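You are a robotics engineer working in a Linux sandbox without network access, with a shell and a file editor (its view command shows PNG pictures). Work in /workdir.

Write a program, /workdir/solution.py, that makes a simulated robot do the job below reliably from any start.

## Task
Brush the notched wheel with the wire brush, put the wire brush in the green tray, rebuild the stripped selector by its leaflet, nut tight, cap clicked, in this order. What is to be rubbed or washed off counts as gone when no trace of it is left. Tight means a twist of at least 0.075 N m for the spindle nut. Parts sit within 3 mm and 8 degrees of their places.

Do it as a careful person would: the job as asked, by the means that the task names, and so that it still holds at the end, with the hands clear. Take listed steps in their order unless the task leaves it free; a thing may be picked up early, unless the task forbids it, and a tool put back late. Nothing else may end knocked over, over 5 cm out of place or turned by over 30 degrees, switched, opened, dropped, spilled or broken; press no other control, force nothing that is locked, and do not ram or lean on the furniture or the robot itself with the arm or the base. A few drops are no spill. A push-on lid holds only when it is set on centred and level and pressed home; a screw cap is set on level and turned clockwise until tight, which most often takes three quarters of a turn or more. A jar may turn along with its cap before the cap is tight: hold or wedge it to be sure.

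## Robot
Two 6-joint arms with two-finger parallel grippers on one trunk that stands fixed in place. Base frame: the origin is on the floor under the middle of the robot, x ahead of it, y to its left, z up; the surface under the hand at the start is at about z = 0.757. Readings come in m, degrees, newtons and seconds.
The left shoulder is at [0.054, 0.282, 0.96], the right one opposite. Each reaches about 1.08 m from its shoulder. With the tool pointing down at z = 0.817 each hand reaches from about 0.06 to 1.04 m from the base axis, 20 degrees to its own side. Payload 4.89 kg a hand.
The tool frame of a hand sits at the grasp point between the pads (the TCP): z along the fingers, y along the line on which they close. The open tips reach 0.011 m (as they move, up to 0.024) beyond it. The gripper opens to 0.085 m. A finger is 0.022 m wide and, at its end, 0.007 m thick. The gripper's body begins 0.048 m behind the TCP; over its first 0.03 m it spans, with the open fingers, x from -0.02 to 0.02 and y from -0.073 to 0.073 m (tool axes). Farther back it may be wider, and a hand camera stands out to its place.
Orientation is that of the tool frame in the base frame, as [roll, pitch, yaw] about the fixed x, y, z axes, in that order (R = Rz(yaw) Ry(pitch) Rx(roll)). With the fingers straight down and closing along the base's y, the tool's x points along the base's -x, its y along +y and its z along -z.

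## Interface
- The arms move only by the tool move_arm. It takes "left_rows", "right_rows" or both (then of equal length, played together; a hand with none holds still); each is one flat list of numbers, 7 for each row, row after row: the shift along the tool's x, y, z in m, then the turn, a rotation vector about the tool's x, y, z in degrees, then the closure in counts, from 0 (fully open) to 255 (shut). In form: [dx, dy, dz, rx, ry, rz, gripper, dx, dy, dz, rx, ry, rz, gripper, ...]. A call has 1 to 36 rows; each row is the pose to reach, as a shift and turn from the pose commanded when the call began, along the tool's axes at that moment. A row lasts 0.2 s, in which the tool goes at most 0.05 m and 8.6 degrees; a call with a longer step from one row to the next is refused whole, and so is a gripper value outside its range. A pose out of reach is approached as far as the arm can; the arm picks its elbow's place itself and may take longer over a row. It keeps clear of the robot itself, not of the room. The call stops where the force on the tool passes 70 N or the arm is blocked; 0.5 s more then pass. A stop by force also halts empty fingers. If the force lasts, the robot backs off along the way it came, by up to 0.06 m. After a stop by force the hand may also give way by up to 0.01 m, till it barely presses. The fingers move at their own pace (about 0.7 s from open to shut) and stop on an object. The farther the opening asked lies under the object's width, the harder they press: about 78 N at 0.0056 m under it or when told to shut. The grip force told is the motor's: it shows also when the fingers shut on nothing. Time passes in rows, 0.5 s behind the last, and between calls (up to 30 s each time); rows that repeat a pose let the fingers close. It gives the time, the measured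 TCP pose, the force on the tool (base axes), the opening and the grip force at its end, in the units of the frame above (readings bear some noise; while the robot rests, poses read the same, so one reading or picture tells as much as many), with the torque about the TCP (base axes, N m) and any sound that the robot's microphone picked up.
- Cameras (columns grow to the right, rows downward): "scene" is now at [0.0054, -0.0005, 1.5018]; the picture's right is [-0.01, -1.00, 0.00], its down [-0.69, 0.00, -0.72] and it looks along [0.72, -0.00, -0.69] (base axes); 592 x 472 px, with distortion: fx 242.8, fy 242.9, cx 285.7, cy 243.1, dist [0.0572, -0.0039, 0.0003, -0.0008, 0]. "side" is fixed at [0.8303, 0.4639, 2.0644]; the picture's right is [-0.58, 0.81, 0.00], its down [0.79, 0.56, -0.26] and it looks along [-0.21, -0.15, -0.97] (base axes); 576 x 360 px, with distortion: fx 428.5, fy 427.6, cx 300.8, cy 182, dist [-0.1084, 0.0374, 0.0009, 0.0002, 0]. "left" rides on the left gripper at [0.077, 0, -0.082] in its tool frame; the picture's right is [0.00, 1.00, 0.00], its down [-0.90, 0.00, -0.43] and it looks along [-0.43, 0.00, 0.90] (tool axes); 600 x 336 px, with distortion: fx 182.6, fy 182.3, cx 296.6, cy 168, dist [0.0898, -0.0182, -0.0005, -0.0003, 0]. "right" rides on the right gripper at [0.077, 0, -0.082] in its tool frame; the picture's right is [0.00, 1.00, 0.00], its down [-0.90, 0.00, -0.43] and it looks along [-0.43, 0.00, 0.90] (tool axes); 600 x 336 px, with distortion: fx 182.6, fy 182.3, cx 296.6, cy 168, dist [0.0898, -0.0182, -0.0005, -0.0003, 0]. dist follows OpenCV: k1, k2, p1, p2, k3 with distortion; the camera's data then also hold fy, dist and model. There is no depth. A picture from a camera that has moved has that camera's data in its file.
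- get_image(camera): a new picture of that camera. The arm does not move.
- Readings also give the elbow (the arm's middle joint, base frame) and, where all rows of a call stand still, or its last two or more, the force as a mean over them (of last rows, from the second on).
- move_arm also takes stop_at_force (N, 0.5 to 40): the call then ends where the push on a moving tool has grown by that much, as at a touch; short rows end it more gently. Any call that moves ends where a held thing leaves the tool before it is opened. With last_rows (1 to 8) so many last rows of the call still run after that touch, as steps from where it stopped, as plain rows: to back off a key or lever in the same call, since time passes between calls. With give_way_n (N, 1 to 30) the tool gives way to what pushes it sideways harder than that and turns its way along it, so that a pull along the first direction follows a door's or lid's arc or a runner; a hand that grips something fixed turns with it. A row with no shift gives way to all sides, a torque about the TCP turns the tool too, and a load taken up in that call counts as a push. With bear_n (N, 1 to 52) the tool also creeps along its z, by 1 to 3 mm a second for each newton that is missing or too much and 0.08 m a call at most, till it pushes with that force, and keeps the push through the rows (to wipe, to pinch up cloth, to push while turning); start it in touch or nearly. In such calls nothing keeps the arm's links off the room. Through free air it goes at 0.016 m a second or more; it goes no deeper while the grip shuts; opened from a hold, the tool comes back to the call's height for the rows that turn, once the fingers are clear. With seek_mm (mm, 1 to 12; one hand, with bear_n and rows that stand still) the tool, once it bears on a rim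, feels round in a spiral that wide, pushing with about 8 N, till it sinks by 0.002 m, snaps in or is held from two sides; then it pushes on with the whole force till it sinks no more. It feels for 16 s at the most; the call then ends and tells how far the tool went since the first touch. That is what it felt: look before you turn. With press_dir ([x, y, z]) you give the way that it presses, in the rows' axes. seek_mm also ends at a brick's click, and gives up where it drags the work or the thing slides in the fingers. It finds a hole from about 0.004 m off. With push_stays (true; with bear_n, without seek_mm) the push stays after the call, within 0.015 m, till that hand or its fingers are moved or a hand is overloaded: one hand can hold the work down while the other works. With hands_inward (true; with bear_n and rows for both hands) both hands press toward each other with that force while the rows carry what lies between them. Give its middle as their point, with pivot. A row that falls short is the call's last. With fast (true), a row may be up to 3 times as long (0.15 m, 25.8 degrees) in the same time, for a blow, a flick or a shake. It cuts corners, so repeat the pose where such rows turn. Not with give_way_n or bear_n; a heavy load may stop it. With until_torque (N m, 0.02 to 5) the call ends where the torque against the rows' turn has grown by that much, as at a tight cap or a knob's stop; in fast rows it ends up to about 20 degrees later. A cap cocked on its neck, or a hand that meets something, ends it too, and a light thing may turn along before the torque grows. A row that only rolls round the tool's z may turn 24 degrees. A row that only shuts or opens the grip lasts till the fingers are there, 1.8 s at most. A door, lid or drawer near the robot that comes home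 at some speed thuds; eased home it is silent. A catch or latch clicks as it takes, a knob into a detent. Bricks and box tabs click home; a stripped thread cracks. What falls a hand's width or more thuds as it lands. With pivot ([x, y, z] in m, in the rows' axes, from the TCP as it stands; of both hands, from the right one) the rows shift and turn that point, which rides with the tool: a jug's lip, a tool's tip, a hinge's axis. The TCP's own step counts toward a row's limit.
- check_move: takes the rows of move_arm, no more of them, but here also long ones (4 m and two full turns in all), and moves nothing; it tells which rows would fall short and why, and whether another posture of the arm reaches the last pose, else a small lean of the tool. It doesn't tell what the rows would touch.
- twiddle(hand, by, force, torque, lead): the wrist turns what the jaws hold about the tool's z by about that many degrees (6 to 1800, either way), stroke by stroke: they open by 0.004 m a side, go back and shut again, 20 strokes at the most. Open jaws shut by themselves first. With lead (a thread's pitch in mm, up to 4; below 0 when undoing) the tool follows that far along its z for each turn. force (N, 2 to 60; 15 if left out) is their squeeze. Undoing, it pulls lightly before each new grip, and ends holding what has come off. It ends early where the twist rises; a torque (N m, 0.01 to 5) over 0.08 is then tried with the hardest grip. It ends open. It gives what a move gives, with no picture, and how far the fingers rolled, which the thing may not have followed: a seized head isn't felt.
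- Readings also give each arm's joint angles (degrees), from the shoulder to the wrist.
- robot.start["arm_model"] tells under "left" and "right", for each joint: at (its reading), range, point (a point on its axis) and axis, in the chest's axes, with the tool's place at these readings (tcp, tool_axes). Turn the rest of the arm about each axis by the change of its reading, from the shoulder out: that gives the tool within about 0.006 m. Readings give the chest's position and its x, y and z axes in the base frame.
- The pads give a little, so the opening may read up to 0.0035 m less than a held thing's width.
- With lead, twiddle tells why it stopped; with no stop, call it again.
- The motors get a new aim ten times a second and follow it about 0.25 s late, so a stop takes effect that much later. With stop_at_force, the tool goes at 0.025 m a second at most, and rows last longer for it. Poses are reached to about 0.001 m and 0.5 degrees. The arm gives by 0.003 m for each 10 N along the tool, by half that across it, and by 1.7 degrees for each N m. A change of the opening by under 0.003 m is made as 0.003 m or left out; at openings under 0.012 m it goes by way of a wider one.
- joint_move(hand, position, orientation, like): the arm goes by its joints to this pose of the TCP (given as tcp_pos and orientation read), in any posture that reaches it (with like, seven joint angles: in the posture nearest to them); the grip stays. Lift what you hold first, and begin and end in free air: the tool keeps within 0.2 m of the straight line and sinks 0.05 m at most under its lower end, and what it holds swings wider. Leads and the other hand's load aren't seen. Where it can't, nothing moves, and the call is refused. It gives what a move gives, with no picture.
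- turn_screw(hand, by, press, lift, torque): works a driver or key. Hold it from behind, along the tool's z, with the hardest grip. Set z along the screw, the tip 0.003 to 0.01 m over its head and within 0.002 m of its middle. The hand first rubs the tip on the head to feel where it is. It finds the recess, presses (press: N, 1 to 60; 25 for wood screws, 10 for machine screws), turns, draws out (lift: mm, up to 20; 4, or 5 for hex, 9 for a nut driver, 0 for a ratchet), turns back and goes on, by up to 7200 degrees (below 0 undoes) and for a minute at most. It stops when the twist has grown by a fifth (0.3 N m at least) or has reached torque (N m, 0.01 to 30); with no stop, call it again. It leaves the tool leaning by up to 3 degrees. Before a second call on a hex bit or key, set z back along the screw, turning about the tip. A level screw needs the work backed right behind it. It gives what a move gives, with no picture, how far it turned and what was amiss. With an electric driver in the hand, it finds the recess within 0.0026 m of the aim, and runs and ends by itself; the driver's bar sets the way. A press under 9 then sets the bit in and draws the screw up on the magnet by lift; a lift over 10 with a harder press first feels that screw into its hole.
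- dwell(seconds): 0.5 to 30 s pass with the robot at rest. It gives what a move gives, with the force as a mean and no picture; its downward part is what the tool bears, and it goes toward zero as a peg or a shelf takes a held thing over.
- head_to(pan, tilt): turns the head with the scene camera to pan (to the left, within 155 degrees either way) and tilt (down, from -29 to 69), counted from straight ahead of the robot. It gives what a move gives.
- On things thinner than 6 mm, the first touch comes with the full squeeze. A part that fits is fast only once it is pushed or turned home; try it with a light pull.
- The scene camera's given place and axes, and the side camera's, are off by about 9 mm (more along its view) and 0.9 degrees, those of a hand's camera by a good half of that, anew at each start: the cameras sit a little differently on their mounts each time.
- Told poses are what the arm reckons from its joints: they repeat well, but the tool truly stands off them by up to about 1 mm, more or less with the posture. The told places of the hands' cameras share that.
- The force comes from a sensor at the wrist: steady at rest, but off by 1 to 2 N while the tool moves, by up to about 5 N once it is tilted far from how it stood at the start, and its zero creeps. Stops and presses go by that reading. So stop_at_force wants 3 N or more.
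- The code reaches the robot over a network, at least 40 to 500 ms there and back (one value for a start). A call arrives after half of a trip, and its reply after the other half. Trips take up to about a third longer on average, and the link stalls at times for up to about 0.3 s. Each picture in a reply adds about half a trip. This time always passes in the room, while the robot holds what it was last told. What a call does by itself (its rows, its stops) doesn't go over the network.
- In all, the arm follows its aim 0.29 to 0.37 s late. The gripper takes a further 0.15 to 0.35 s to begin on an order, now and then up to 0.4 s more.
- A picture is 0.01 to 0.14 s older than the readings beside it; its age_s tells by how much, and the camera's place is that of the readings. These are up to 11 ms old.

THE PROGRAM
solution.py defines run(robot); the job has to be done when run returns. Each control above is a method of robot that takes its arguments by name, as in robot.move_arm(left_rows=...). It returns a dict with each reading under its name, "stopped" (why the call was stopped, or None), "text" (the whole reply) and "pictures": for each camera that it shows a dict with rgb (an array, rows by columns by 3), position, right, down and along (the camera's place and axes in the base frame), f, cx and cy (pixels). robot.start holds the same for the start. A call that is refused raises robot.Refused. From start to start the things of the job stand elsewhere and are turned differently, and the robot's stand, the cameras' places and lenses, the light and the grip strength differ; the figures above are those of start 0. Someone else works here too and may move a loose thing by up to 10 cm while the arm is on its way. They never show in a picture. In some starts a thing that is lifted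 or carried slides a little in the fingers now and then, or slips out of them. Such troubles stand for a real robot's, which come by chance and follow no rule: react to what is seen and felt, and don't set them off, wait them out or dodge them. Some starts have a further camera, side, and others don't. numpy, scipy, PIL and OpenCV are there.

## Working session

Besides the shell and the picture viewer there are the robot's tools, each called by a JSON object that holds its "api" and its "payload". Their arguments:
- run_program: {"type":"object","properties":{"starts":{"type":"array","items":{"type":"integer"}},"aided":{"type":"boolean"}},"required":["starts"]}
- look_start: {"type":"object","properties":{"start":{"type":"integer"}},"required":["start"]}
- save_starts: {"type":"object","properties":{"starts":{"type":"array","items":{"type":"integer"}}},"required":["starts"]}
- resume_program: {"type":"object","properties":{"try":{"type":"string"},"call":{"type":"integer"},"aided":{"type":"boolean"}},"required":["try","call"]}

Start 0 reads:
clock: 0.0
left_tcp_pos: [0.5908, 0.2629, 1.0474]
left_orientation: [-180.0, 0.1, 179.9]
left_wrist_force: [0.0, 0.0, 0.0]
left_torque: [0.0, 0.0, 0.0]
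left_finger_gap: 0.0851
left_finger_force: 0.1
left_joint angles: [2.5, 7.5, 0.0, 96.1, 103.6, 90.0, 2.4]
left_elbow: [0.115, 0.411, 1.381]
right_tcp_pos: [0.5468, -0.1229, 1.1173]
right_orientation: [180.0, 0.0, 180.0]
right_wrist_force: [0.0, 0.0, 0.0]
right_torque: [0.0, 0.0, 0.0]
right_finger_gap: 0.0851
right_finger_force: 0.1
right_joint angles: [17.8, 8.5, 0.0, 84.5, 93.0, 90.0, 17.8]
right_elbow: [0.1178, -0.3939, 1.3799]
chest position: [0.0001, -0.0, 0.9599]
chest axes: [[1.0, -0.0003, 0.0], [0.0003, 1.0, 0.0], [0.0, 0.0, 1.0]]
head pan, tilt: [-0.3, 43.9]
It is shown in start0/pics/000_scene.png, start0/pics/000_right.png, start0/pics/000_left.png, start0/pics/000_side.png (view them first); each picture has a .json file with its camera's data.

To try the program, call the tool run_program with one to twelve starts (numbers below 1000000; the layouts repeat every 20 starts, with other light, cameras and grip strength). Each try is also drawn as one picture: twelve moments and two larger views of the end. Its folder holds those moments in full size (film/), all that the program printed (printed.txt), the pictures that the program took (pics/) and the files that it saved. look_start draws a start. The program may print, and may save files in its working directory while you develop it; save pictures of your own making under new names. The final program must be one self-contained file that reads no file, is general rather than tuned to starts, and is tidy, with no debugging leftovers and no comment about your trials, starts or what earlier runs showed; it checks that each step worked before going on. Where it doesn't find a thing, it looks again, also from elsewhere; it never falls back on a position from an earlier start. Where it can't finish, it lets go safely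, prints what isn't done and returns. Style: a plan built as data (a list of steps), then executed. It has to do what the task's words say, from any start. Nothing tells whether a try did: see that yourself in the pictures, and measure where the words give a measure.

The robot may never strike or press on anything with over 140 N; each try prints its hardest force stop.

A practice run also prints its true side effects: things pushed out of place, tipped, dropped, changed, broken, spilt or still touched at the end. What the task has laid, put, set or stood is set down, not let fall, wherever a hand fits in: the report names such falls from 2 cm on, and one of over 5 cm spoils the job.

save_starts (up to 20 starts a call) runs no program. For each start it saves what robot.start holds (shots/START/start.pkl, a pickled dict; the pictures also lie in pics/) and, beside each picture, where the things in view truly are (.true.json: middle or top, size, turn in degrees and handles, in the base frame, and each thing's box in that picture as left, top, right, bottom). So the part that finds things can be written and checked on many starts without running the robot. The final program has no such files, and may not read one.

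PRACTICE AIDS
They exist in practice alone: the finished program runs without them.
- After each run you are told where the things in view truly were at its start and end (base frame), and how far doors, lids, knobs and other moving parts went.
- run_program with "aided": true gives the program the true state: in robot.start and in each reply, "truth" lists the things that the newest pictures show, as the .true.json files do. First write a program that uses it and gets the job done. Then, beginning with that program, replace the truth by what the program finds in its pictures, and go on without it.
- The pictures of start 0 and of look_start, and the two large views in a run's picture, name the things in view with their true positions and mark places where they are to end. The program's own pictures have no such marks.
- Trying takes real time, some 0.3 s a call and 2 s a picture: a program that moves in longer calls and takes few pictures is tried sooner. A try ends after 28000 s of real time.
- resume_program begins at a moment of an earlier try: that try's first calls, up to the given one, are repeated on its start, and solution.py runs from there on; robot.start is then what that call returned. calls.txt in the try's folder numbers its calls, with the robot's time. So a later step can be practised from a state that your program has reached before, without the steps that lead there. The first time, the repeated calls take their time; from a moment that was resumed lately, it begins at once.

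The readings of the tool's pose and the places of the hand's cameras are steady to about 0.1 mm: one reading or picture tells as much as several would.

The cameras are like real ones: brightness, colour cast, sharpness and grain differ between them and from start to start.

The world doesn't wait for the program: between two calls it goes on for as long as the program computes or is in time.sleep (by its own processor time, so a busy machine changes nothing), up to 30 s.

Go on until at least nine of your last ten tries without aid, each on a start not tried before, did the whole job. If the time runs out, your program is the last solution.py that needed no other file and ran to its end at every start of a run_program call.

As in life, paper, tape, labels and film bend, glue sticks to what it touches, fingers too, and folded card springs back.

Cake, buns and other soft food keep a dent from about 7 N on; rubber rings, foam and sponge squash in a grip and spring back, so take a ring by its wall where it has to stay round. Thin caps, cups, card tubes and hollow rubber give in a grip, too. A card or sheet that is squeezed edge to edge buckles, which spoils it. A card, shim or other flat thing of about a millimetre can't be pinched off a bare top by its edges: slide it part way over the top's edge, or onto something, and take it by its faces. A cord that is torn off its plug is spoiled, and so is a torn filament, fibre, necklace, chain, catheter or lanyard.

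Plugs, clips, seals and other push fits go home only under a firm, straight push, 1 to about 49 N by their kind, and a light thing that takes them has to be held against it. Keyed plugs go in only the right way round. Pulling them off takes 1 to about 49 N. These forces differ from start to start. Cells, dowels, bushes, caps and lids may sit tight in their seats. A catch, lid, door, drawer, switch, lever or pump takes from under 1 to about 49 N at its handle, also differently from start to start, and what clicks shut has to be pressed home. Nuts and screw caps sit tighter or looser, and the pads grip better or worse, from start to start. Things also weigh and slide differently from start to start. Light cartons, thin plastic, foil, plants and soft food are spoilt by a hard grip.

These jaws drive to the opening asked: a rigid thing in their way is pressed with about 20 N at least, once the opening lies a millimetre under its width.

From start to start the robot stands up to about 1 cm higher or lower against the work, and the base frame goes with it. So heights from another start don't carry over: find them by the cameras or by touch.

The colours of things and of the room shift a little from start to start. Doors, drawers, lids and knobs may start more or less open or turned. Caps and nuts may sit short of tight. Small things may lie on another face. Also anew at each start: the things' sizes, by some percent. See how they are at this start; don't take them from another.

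```bash
cd /workdir; ls -laR . | head -50; cat start0/pics/*.json; nproc; free -g
```

```text
.:
total 16
drwxr-xr-x  4 agent agent 4096 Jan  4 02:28 .
drwxr-xr-x 22 root  root  4096 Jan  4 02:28 ..
drwxr-xr-x  2 agent agent 4096 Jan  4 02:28 pics
drwxr-xr-x  3 agent agent 4096 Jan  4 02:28 start0

./pics:
total 8
drwxr-xr-x 2 agent agent 4096 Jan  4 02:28 .
drwxr-xr-x 4 agent agent 4096 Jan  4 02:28 ..

./start0:
total 12
drwxr-xr-x 3 agent agent 4096 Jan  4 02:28 .
drwxr-xr-x 4 agent agent 4096 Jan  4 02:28 ..
drwxr-xr-x 2 agent agent 4096 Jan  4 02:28 pics

./start0/pics:
total 1428
drwxr-xr-x 2 agent agent   4096 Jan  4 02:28 .
drwxr-xr-x 3 agent agent   4096 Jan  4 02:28 ..
-rw-r--r-- 1 agent agent    275 Jan  1  1970 000_left.json
-rw-r--r-- 1 agent agent 325668 Jan  1  1970 000_left.png
-rw-r--r-- 1 agent agent    276 Jan  1  1970 000_right.json
-rw-r--r-- 1 agent agent 347289 Jan  1  1970 000_right.png
-rw-r--r-- 1 agent agent    274 Jan  1  1970 000_scene.json
-rw-r--r-- 1 agent agent 391545 Jan  1  1970 000_scene.png
-rw-r--r-- 1 agent agent    276 Jan  1  1970 000_side.json
-rw-r--r-- 1 agent agent 368473 Jan  1  1970 000_side.png
{"position": [0.5141, 0.2617, 1.1299], "right": [0.0015, 1.0, 0.0005], "down": [0.9017, -0.0016, 0.4324], "along": [0.4324, -0.0002, -0.9017], "f": 182.6, "cx": 296.6, "cy": 168.0, "fy": 182.3, "dist": [0.0898, -0.0182, -0.0005, -0.0003, 0], "model": "radial", "age_s": 0.03}{"position": [0.4695, -0.1245, 1.1993], "right": [0.0009, 1.0, 0.0012], "down": [0.9022, -0.0013, 0.4312], "along": [0.4312, 0.0007, -0.9022], "f": 182.6, "cx": 296.6, "cy": 168.0, "fy": 182.3, "dist": [0.0898, -0.0182, -0.0005, -0.0003, 0], "model": "radial", "age_s": 0.023}{"position": [0.0054, -0.0005, 1.5018], "right": [-0.0059, -1.0, 0.0], "down": [-0.6929,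 0.0041, -0.721], "along": [0.721, -0.0042, -0.6929], "f": 242.8, "cx": 285.7, "cy": 243.1, "fy": 242.9, "dist": [0.0572, -0.0039, 0.0003, -0.0008, 0], "model": "radial", "age_s": 0.019}{"position": [0.8303, 0.4639, 2.0644], "right": [-0.5819, 0.8133, 0.0], "down": [0.7863, 0.5626, -0.2555], "along": [-0.2078, -0.1487, -0.9668], "f": 428.5, "cx": 300.8, "cy": 182.0, "fy": 427.6, "dist": [-0.1084, 0.0374, 0.0009, 0.0002, 0], "model": "radial", "age_s": 0.101}2
               total        used        free      shared  buff/cache   available
Mem:               3           0           3           0           0           3
Swap:              0           0           0
```

View /workdir/start0/pics/000_scene.png

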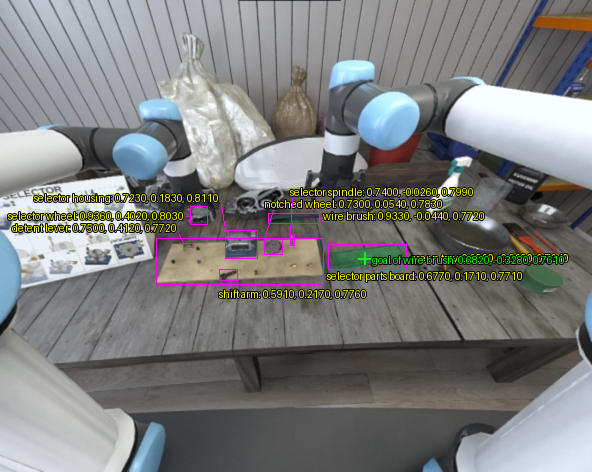

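View /workdir/start0/pics/000_right.png

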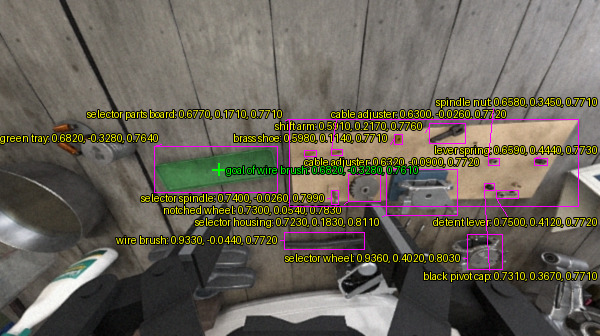

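View /workdir/start0/pics/000_left.png

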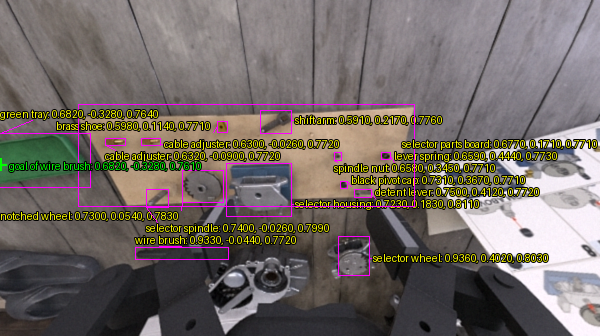

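View /workdir/start0/pics/000_side.png

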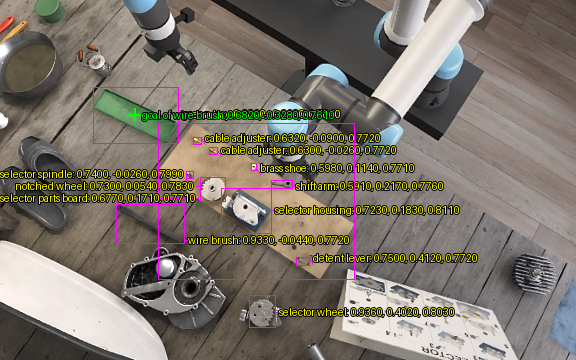

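{"api": "save_starts", "payload": {"starts": [0,1,2,3,4,5,6,7,8,9,10,11,12,13,14,15,16,17,18,19]}}

```text
shots/0: start.pkl, pics/000_scene.true.json, pics/000_right.true.json, pics/000_left.true.json, pics/000_side.true.json
shots/1: start.pkl, pics/000_scene.true.json, pics/000_right.true.json, pics/000_left.true.json, pics/000_side.true.json
shots/2: start.pkl, pics/000_scene.true.json, pics/000_right.true.json, pics/000_left.true.json, pics/000_side.true.json
shots/3: start.pkl, pics/000_scene.true.json, pics/000_right.true.json, pics/000_left.true.json, pics/000_side.true.json
shots/4: start.pkl, pics/000_scene.true.json, pics/000_right.true.json, pics/000_left.true.json, pics/000_side.true.json
shots/5: start.pkl, pics/000_scene.true.json, pics/000_right.true.json, pics/000_left.true.json, pics/000_side.true.json
shots/6: start.pkl, pics/000_scene.true.json, pics/000_right.true.json, pics/000_left.true.json, pics/000_side.true.json
shots/7: start.pkl, pics/000_scene.true.json, pics/000_right.true.json, pics/000_left.true.json, pics/000_side.true.json
shots/8: start.pkl, pics/000_scene.true.json, pics/000_right.true.json, pics/000_left.true.json, pics/000_side.true.json
shots/9: start.pkl, pics/000_scene.true.json, pics/000_right.true.json, pics/000_left.true.json, pics/000_side.true.json
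shots/10: start.pkl, pics/000_scene.true.json, pics/000_right.true.json, pics/000_left.true.json, pics/000_side.true.json
shots/11: start.pkl, pics/000_scene.true.json, pics/000_right.true.json, pics/000_left.true.json, pics/000_side.true.json
shots/12: start.pkl, pics/000_scene.true.json, pics/000_right.true.json, pics/000_left.true.json, pics/000_side.true.json
shots/13: start.pkl, pics/000_scene.true.json, pics/000_right.true.json, pics/000_left.true.json, pics/000_side.true.json
shots/14: start.pkl, pics/000_scene.true.json, pics/000_right.true.json, pics/000_left.true.json, pics/000_side.true.json
shots/15: start.pkl, pics/000_scene.true.json, pics/000_right.true.json, pics/000_left.true.json, pics/000_side.true.json
shots/16: start.pkl, pics/000_scene.true.json, pics/000_right.true.json, pics/000_left.true.json, pics/000_side.true.json
shots/17: start.pkl, pics/000_scene.true.json, pics/000_right.true.json, pics/000_left.true.json, pics/000_side.true.json
shots/18: start.pkl, pics/000_scene.true.json, pics/000_right.true.json, pics/000_left.true.json, pics/000_side.true.json
shots/19: start.pkl, pics/000_scene.true.json, pics/000_right.true.json, pics/000_left.true.json, pics/000_side.true.json
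```

```bash
cd /workdir; ls -R shots | head -40; python3 -c "import cv2, scipy, numpy; print(cv2.__version__, scipy.__version__, numpy.__version__)"; pip list 2>/dev/null
```

```text
shots:
0
1
10
11
12
13
14
15
16
17
18
19
2
3
4
5
6
7
8
9

shots/0:
pics
start.pkl

shots/0/pics:
000_left.json
000_left.png
000_left.true.json
000_right.json
000_right.png
000_right.true.json
000_scene.json
000_scene.png
000_scene.true.json
000_side.json
000_side.png
000_side.true.json

4.12.0 1.16.1 2.3.5
```

```bash
cd /workdir; cat shots/0/pics/000_left.true.json; echo; python3 -c "
import pickle
d=pickle.load(open('shots/0/start.pkl','rb'))
for k,v in d.items():
    if k!='pictures': print(k,repr(v)[:3000])
for k,v in d['pictures'].items(): print(k,{a:(b if a!='rgb' else b.shape) for a,b in v.items()})
"; python3 --version; python3 -c "import matplotlib" ; python3 -c "import torch"; python3 -c "import numba"; which gcc g++ cc
```

```text
{"time_s": 0.0, "things": [{"name": "wire brush", "centre": [0.933, -0.044, 0.772], "size": [0.247, 0.02, 0.03], "yaw": 99.0, "tilt": 0, "foot_top_z": [0.757, 0.787], "box": [135, 247, 228, 259]}, {"name": "notched wheel", "centre": [0.73, 0.054, 0.783], "size": [0.077, 0.077, 0.018], "yaw": 92.0, "tilt": 0, "foot_top_z": [0.774, 0.792], "box": [182, 170, 223, 202]}, {"name": "green tray", "top": [0.682, -0.328, 0.761], "size": [0.29, 0.07], "yaw": -81.0}, {"name": "shift arm", "centre": [0.591, 0.217, 0.776], "size": [0.022, 0.065, 0.019], "yaw": 29.0, "tilt": 0, "foot_top_z": [0.766, 0.785], "box": [260, 110, 291, 133]}, {"name": "selector spindle", "centre": [0.74, -0.026, 0.799], "size": [0.012, 0.012, 0.065], "yaw": -88.0, "tilt": 0, "foot_top_z": [0.766, 0.832], "box": [146, 189, 168, 207]}, {"name": "lever spring", "centre": [0.659, 0.444, 0.773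], "size": [0.013, 0.013, 0.013], "yaw": 132.0, "tilt": 0, "foot_top_z": [0.766, 0.779], "box": [381, 152, 390, 159]}, {"name": "detent lever", "centre": [0.75, 0.412, 0.772], "size": [0.015, 0.037, 0.018], "yaw": -177.0, "tilt": 18, "foot_top_z": [0.757, 0.786], "box": [354, 189, 371, 197]}, {"name": "brass shoe", "centre": [0.598, 0.114, 0.771], "size": [0.018, 0.012, 0.01], "yaw": 14.0, "tilt": 0, "foot_top_z": [0.766, 0.776], "box": [217, 121, 227, 132]}, {"name": "cable adjuster", "centre": [0.63, -0.026, 0.772], "size": [0.013, 0.011, 0.028], "yaw": 2.0, "tilt": 90, "foot_top_z": [0.766, 0.777], "box": [141, 138, 160, 145]}, {"name": "cable adjuster", "centre": [0.632, -0.09, 0.772], "size": [0.013, 0.011, 0.028], "yaw": 2.0, "tilt": 90, "foot_top_z": [0.766, 0.777], "box": [105, 138, 125, 145]}, {"name": "spindle nut", "centre": [0.658, 0.345, 0.771], "size": [0.015, 0.013, 0.009], "yaw": 174.0, "tilt": 0, "foot_top_z": [0.766, 0.775], "box": [334, 152, 341, 160]}, {"name": "black pivot cap", "centre": [0.731, 0.367, 0.771], "size": [0.014, 0.014, 0.01], "yaw": 23.0, "tilt": 0, "foot_top_z": [0.766, 0.776], "box": [340, 181, 347, 188]}, {"name": "selector housing", "centre": [0.723, 0.183, 0.811], "size": [0.124, 0.086, 0.09], "yaw": -88.0, "tilt": 0, "foot_top_z": [0.766, 0.856], "box": [226, 163, 291, 216]}, {"name": "selector parts board", "centre": [0.677, 0.171, 0.771], "size": [0.62, 0.2, 0.028], "yaw": -88.0, "tilt": 0, "foot_top_z": [0.757, 0.785], "box": [78, 104, 414, 206]}, {"name": "green tray", "centre": [0.682, -0.328, 0.764], "size": [0.3, 0.08, 0.014], "yaw": -81.0, "tilt": 0, "foot_top_z": [0.757, 0.771], "box": [-25, 133, 90, 187]}, {"name": "selector wheel", "centre": [0.936, 0.402, 0.803], "handles": [[0.939, 0.404, 0.806]], "moves": "turns", "axis":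 [0.0, 0.0, 1.0], "pivot": [0.939, 0.404, 0.806], "now": 0.0, "shut_open": [-36.0, 36.0], "box": [338, 236, 369, 275]}]}
stopped None
text 'clock: 0.0\nleft_tcp_pos: [0.5908, 0.2629, 1.0474]\nleft_orientation: [-180.0, 0.1, 179.9]\nleft_wrist_force: [0.0, 0.0, 0.0]\nleft_torque: [0.0, 0.0, 0.0]\nleft_finger_gap: 0.0851\nleft_finger_force: 0.1\nleft_joint angles: [2.5, 7.5, 0.0, 96.1, 103.6, 90.0, 2.4]\nleft_elbow: [0.115, 0.411, 1.381]\nright_tcp_pos: [0.5468, -0.1229, 1.1173]\nright_orientation: [180.0, 0.0, 180.0]\nright_wrist_force: [0.0, 0.0, 0.0]\nright_torque: [0.0, 0.0, 0.0]\nright_finger_gap: 0.0851\nright_finger_force: 0.1\nright_joint angles: [17.8, 8.5, 0.0, 84.5, 93.0, 90.0, 17.8]\nright_elbow: [0.1178, -0.3939, 1.3799]\nchest position: [0.0001, -0.0, 0.9599]\nchest axes: [[1.0, -0.0003, 0.0], [0.0003, 1.0, 0.0], [0.0, 0.0, 1.0]]\nhead pan, tilt: [-0.3, 43.9]'
clock 0.0
left_tcp_pos [0.5908, 0.2629, 1.0474]
left_orientation [-180.0, 0.1, 179.9]
left_wrist_force [0.0, 0.0, 0.0]
left_torque [0.0, 0.0, 0.0]
left_finger_gap 0.0851
left_finger_force 0.1
left_joint angles [2.5, 7.5, 0.0, 96.1, 103.6, 90.0, 2.4]
left_elbow [0.115, 0.411, 1.381]
right_tcp_pos [0.5468, -0.1229, 1.1173]
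right_orientation [180.0, 0.0, 180.0]
right_wrist_force [0.0, 0.0, 0.0]
right_torque [0.0, 0.0, 0.0]
right_finger_gap 0.0851
right_finger_force 0.1
right_joint angles [17.8, 8.5, 0.0, 84.5, 93.0, 90.0, 17.8]
right_elbow [0.1178, -0.3939, 1.3799]
chest position [0.0001, -0.0, 0.9599]
chest axes [[1.0, -0.0003, 0.0], [0.0003, 1.0, 0.0], [0.0, 0.0, 1.0]]
head pan, tilt [-0.3, 43.9]
arm_model {'left': {'at': [2.46, 7.53, 0.0, 96.05, 103.65, 90.0, 2.43], 'range': [[-170.0, 170.0], [-95.0, 112.0], [0.0, 0.0], [2.0, 164.0], [-66.0, 273.0], [-170.0, 170.0], [-175.0, 175.0]], 'point': [[0.06, 0.42, 0.0], [0.0541, 0.2821, 0.0], [0.0541, 0.2821, 0.0], [0.1153, 0.4106, 0.4213], [0.496, 0.3942, 0.3293], [0.4905, 0.2674, 0.3293], [0.5906, 0.263, 0.2294]], 'axis': [[0.0, 0.0, -1.0], [0.043, 0.9991, 0.0], [0.0, 0.0, 0.0], [0.043, 0.9991, 0.0], [-0.043, -0.9991, 0.0], [0.9991, -0.043, 0.0012], [-0.0012, 0.0001, 1.0]], 'slides': [False, False, False, False, False, False, False], 'tcp': [0.5908, 0.263, 0.0874], 'tool_axes': [[-1.0, 0.0007, -0.0012], [0.0007, 1.0, -0.0001], [0.0012, -0.0001, -1.0]]}, 'right': {'at': [17.8, 8.54, 0.0, 84.5, 93.04, 89.96, 17.82], 'range': [[-170.0, 170.0], [-95.0, 112.0], [0.0, 0.0], [2.0, 164.0], [-66.0, 273.0], [-170.0, 170.0], [-175.0, 175.0]], 'point': [[0.06, -0.42, 0.0], [0.0178, -0.2886, 0.0], [0.0178, -0.2886, 0.0], [0.1179, -0.394, 0.4203], [0.4906, -0.2744, 0.3995], [0.4518, -0.1534, 0.3995], [0.547, -0.1228, 0.2995]], 'axis': [[0.0, 0.0, 1.0], [-0.3058, 0.9521, 0.0], [0.0, 0.0, 0.0], [-0.3058, 0.9521, 0.0], [0.3058, -0.9521, 0.0], [-0.9521, -0.3058, -0.0001], [-0.0001, 0.0007, -1.0]], 'slides': [False, False, False, False, False, False, False], 'tcp': [0.547, -0.1227, 0.1575], 'tool_axes': [[-1.0, 0.0002, 0.0001], [0.0002, 1.0, 0.0007], [-0.0001, 0.0007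, -1.0]]}}
scene {'position': array([ 5.4000e-03, -5.0000e-04,  1.5018e+00]), 'right': array([-0.0059, -1.    ,  0.    ]), 'down': array([-0.6929,  0.0041, -0.721 ]), 'along': array([ 0.721 , -0.0042, -0.6929]), 'f': 242.8, 'cx': 285.7, 'cy': 243.1, 'fy': 242.9, 'dist': array([ 0.0572, -0.0039,  0.0003, -0.0008,  0.    ]), 'model': 'radial', 'age_s': 0.019, 'rgb': (472, 592, 3)}
right {'position': array([ 0.4695, -0.1245,  1.1993]), 'right': array([9.0e-04, 1.0e+00, 1.2e-03]), 'down': array([ 0.9022, -0.0013,  0.4312]), 'along': array([ 4.312e-01,  7.000e-04, -9.022e-01]), 'f': 182.6, 'cx': 296.6, 'cy': 168.0, 'fy': 182.3, 'dist': array([ 0.0898, -0.0182, -0.0005, -0.0003,  0.    ]), 'model': 'radial', 'age_s': 0.023, 'rgb': (336, 600, 3)}
left {'position': array([0.5141, 0.2617, 1.1299]), 'right': array([1.5e-03, 1.0e+00, 5.0e-04]), 'down': array([ 0.9017, -0.0016,  0.4324]), 'along': array([ 4.324e-01, -2.000e-04, -9.017e-01]), 'f': 182.6, 'cx': 296.6, 'cy': 168.0, 'fy': 182.3, 'dist': array([ 0.0898, -0.0182, -0.0005, -0.0003,  0.    ]), 'model': 'radial', 'age_s': 0.03, 'rgb': (336, 600, 3)}
side {'position': array([0.8303, 0.4639, 2.0644]), 'right': array([-0.5819,  0.8133,  0.    ]), 'down': array([ 0.7863,  0.5626, -0.2555]), 'along': array([-0.2078, -0.1487, -0.9668]), 'f': 428.5, 'cx': 300.8, 'cy': 182.0, 'fy': 427.6, 'dist': array([-0.1084,  0.0374,  0.0009,  0.0002,  0.    ]), 'model': 'radial', 'age_s': 0.101, 'rgb': (360, 576, 3)}
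Python 3.13.15Traceback (most recent call last):
  File "<string>", line 1, in <module>
    import matplotlib
ModuleNotFoundError: No module named 'matplotlib'
Traceback (most recent call last):
  File "<string>", line 1, in <module>
    import torch
ModuleNotFoundError: No module named 'torch'
Traceback (most recent call last):
  File "<string>", line 1, in <module>
    import numba
ModuleNotFoundError: No module named 'numba'
which: no gcc in (/usr/local/sbin:/usr/local/bin:/usr/sbin:/usr/bin:/sbin:/bin)
which: no g++ in (/usr/local/sbin:/usr/local/bin:/usr/sbin:/usr/bin:/sbin:/bin)
which: no cc in (/usr/local/sbin:/usr/local/bin:/usr/sbin:/usr/bin:/sbin:/bin)
```

```bash
cd /workdir; mkdir -p v; python3 -c "
import cv2,numpy as np
for k in range(2):
    ims=[cv2.imread(f'shots/{i}/pics/000_scene.png')[100:380] for i in range(k*10,k*10+10)]
    ims+= [np.zeros_like(ims[0])]*2
    cv2.imwrite(f'v/scenes{k}.png',np.vstack([np.hstack(ims[j*3:j*3+3]) for j in range(4)]))
"
```

```text
(no output)
```

View /workdir/v/scenes0.png

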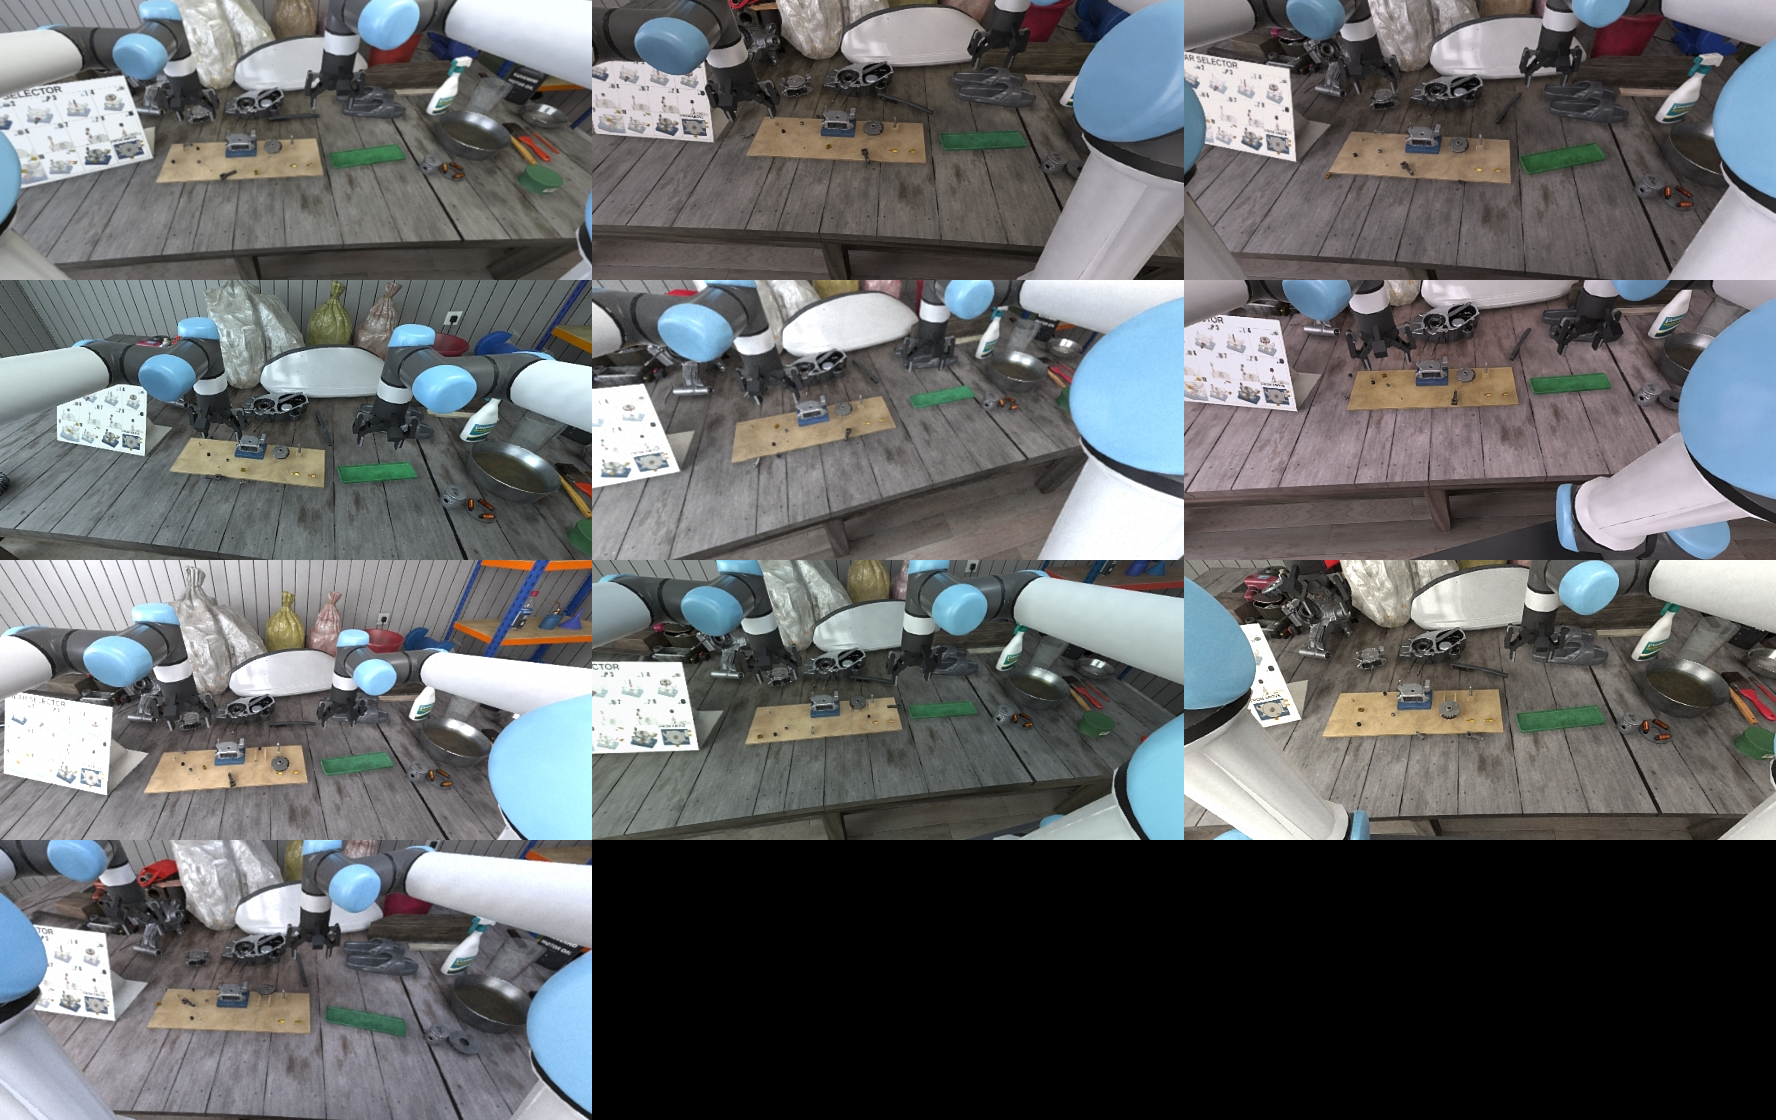

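View /workdir/v/scenes1.png

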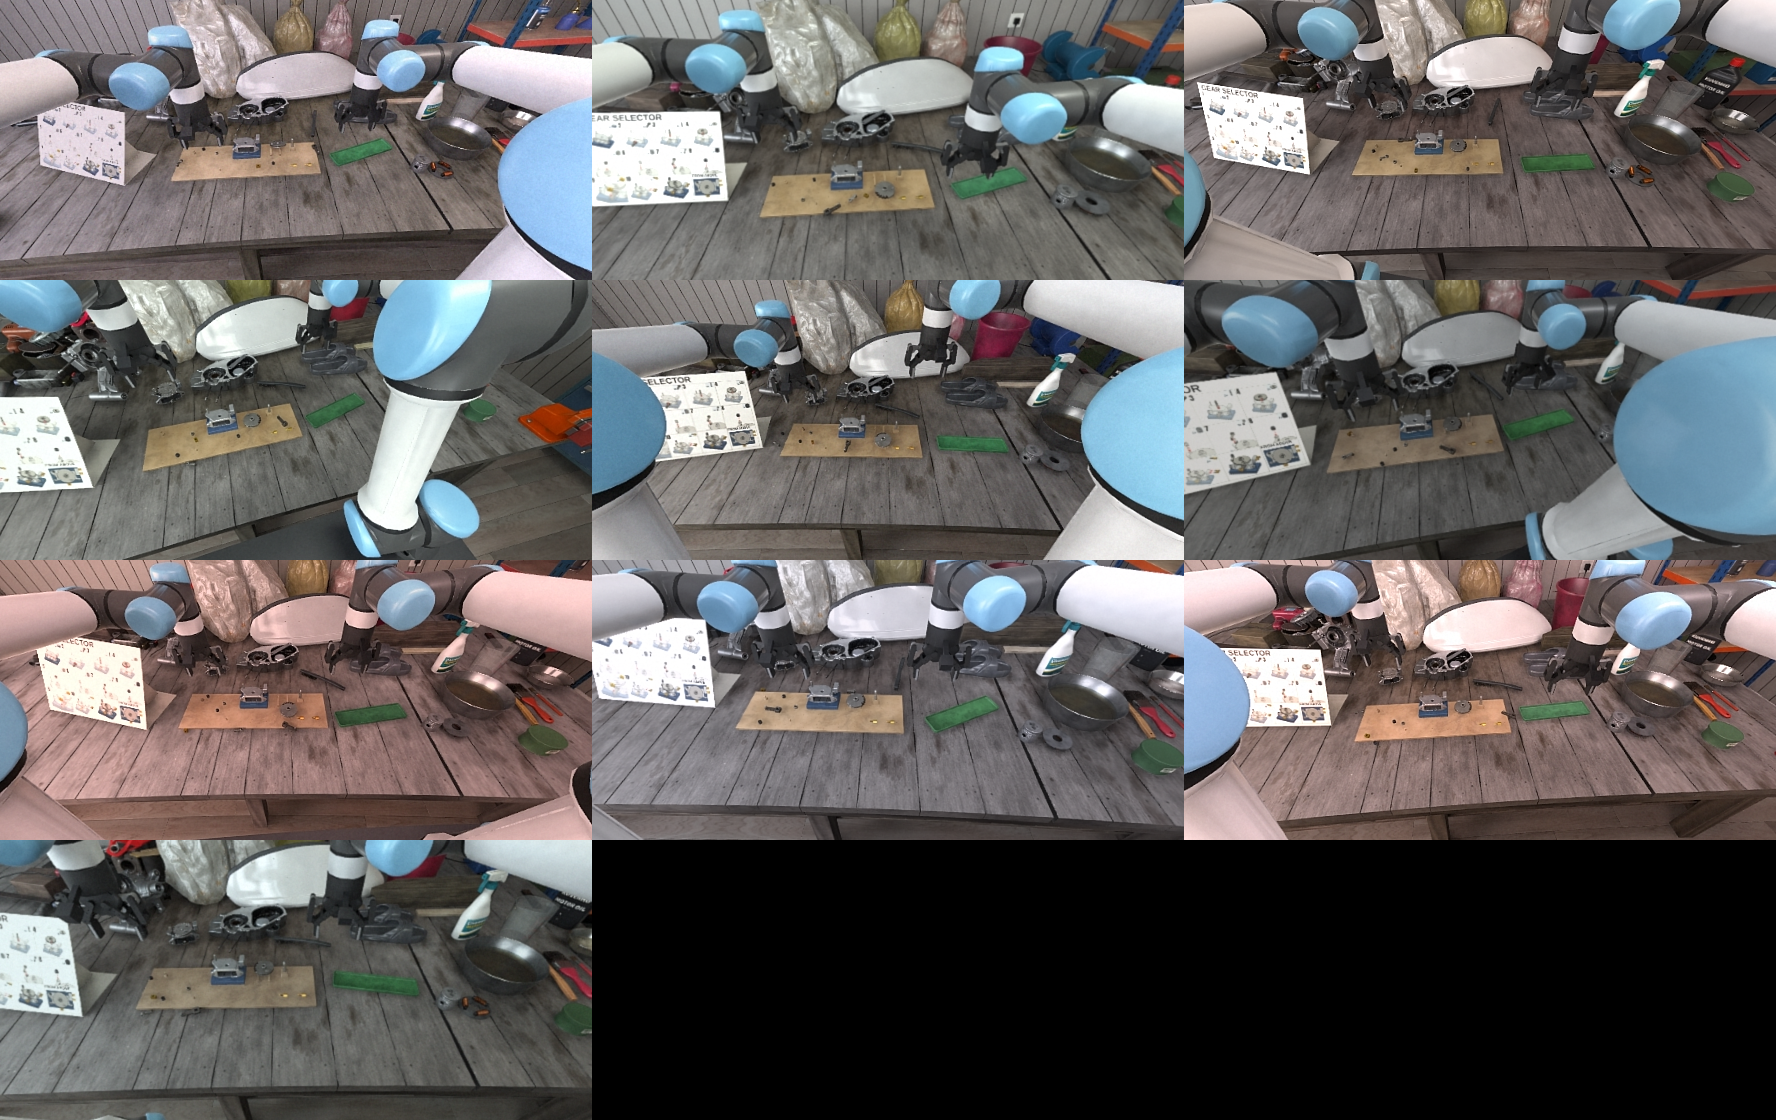

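```bash
cd /workdir; cat > tab.py <<'E'
import json,glob,numpy as np,collections
T=collections.defaultdict(list)
for i in range(20):
    th={}
    for f in glob.glob(f'shots/{i}/pics/*.true.json'):
        for t in json.load(open(f))['things']:
            if 'centre' in t: th[(t['name'],tuple(t['centre']))]=t
    b=[t for t in th.values() if t['name']=='selector parts board'][0]
    a=np.radians(b['yaw']);R=np.array([[np.cos(a),np.sin(a)],[-np.sin(a),np.cos(a)]])
    for t in th.values():
        p=R@(np.array(t['centre'][:2])-b['centre'][:2])
        if t is b: p=np.array(b['centre'][:2])
        z0=b['foot_top_z'][0]
        if 'size' in t:
            T[t['name']].append(f"{i}: {np.round(p*1000).astype(int).tolist()} s{[int(round(x*1000)) for x in t['size']]} y{int((t['yaw']-(b['yaw'] if t is not b else 0)+180)%360-180)} t{t['tilt']} z{[int(round((z-(z0 if t is not b else 0))*1000)) for z in t['foot_top_z']]}".replace(', ',','))
for k,v in T.items():
    print(k); print(' | '.join(v if k!='cable adjuster' else v[:8]))
E
python3 tab.py
```

```text
Traceback (most recent call last):
  File "/workdir/tab.py", line 8, in <module>
    b=[t for t in th.values() if t['name']=='selector parts board'][0]
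      ~~~~~~~~~~~~~~~~~~~~~~~~~~~~~~~~~~~~~~~~~~~~~~~~~~~~~~~~~~~~~^^^
IndexError: list index out of range
```

```bash
cd /workdir; python3 -c "
import json,glob
for i in range(20):
    s=set()
    for f in glob.glob(f'shots/{i}/pics/*.true.json'):
        s|={t['name'] for t in json.load(open(f))['things']}
    if i==0: s0=s
    print(i,s0-s,s-s0)
"
```

```text
0 set() set()
1 {'selector wheel'} {'piston'}
2 set() set()
3 {'selector wheel'} {'piston'}
4 {'selector wheel'} {'piston'}
5 {'selector wheel'} {'piston'}
6 {'selector wheel'} {'piston'}
7 {'selector wheel'} set()
8 {'selector parts board'} {'roller lever'}
9 {'selector parts board'} {'roller lever'}
10 {'selector wheel'} {'piston'}
11 {'selector wheel'} set()
12 {'selector wheel'} set()
13 {'selector wheel'} {'rubber clog'}
14 set() {'roller lever'}
15 {'selector wheel'} {'piston'}
16 set() set()
17 {'selector wheel'} set()
18 set() set()
19 {'selector wheel'} set()
```

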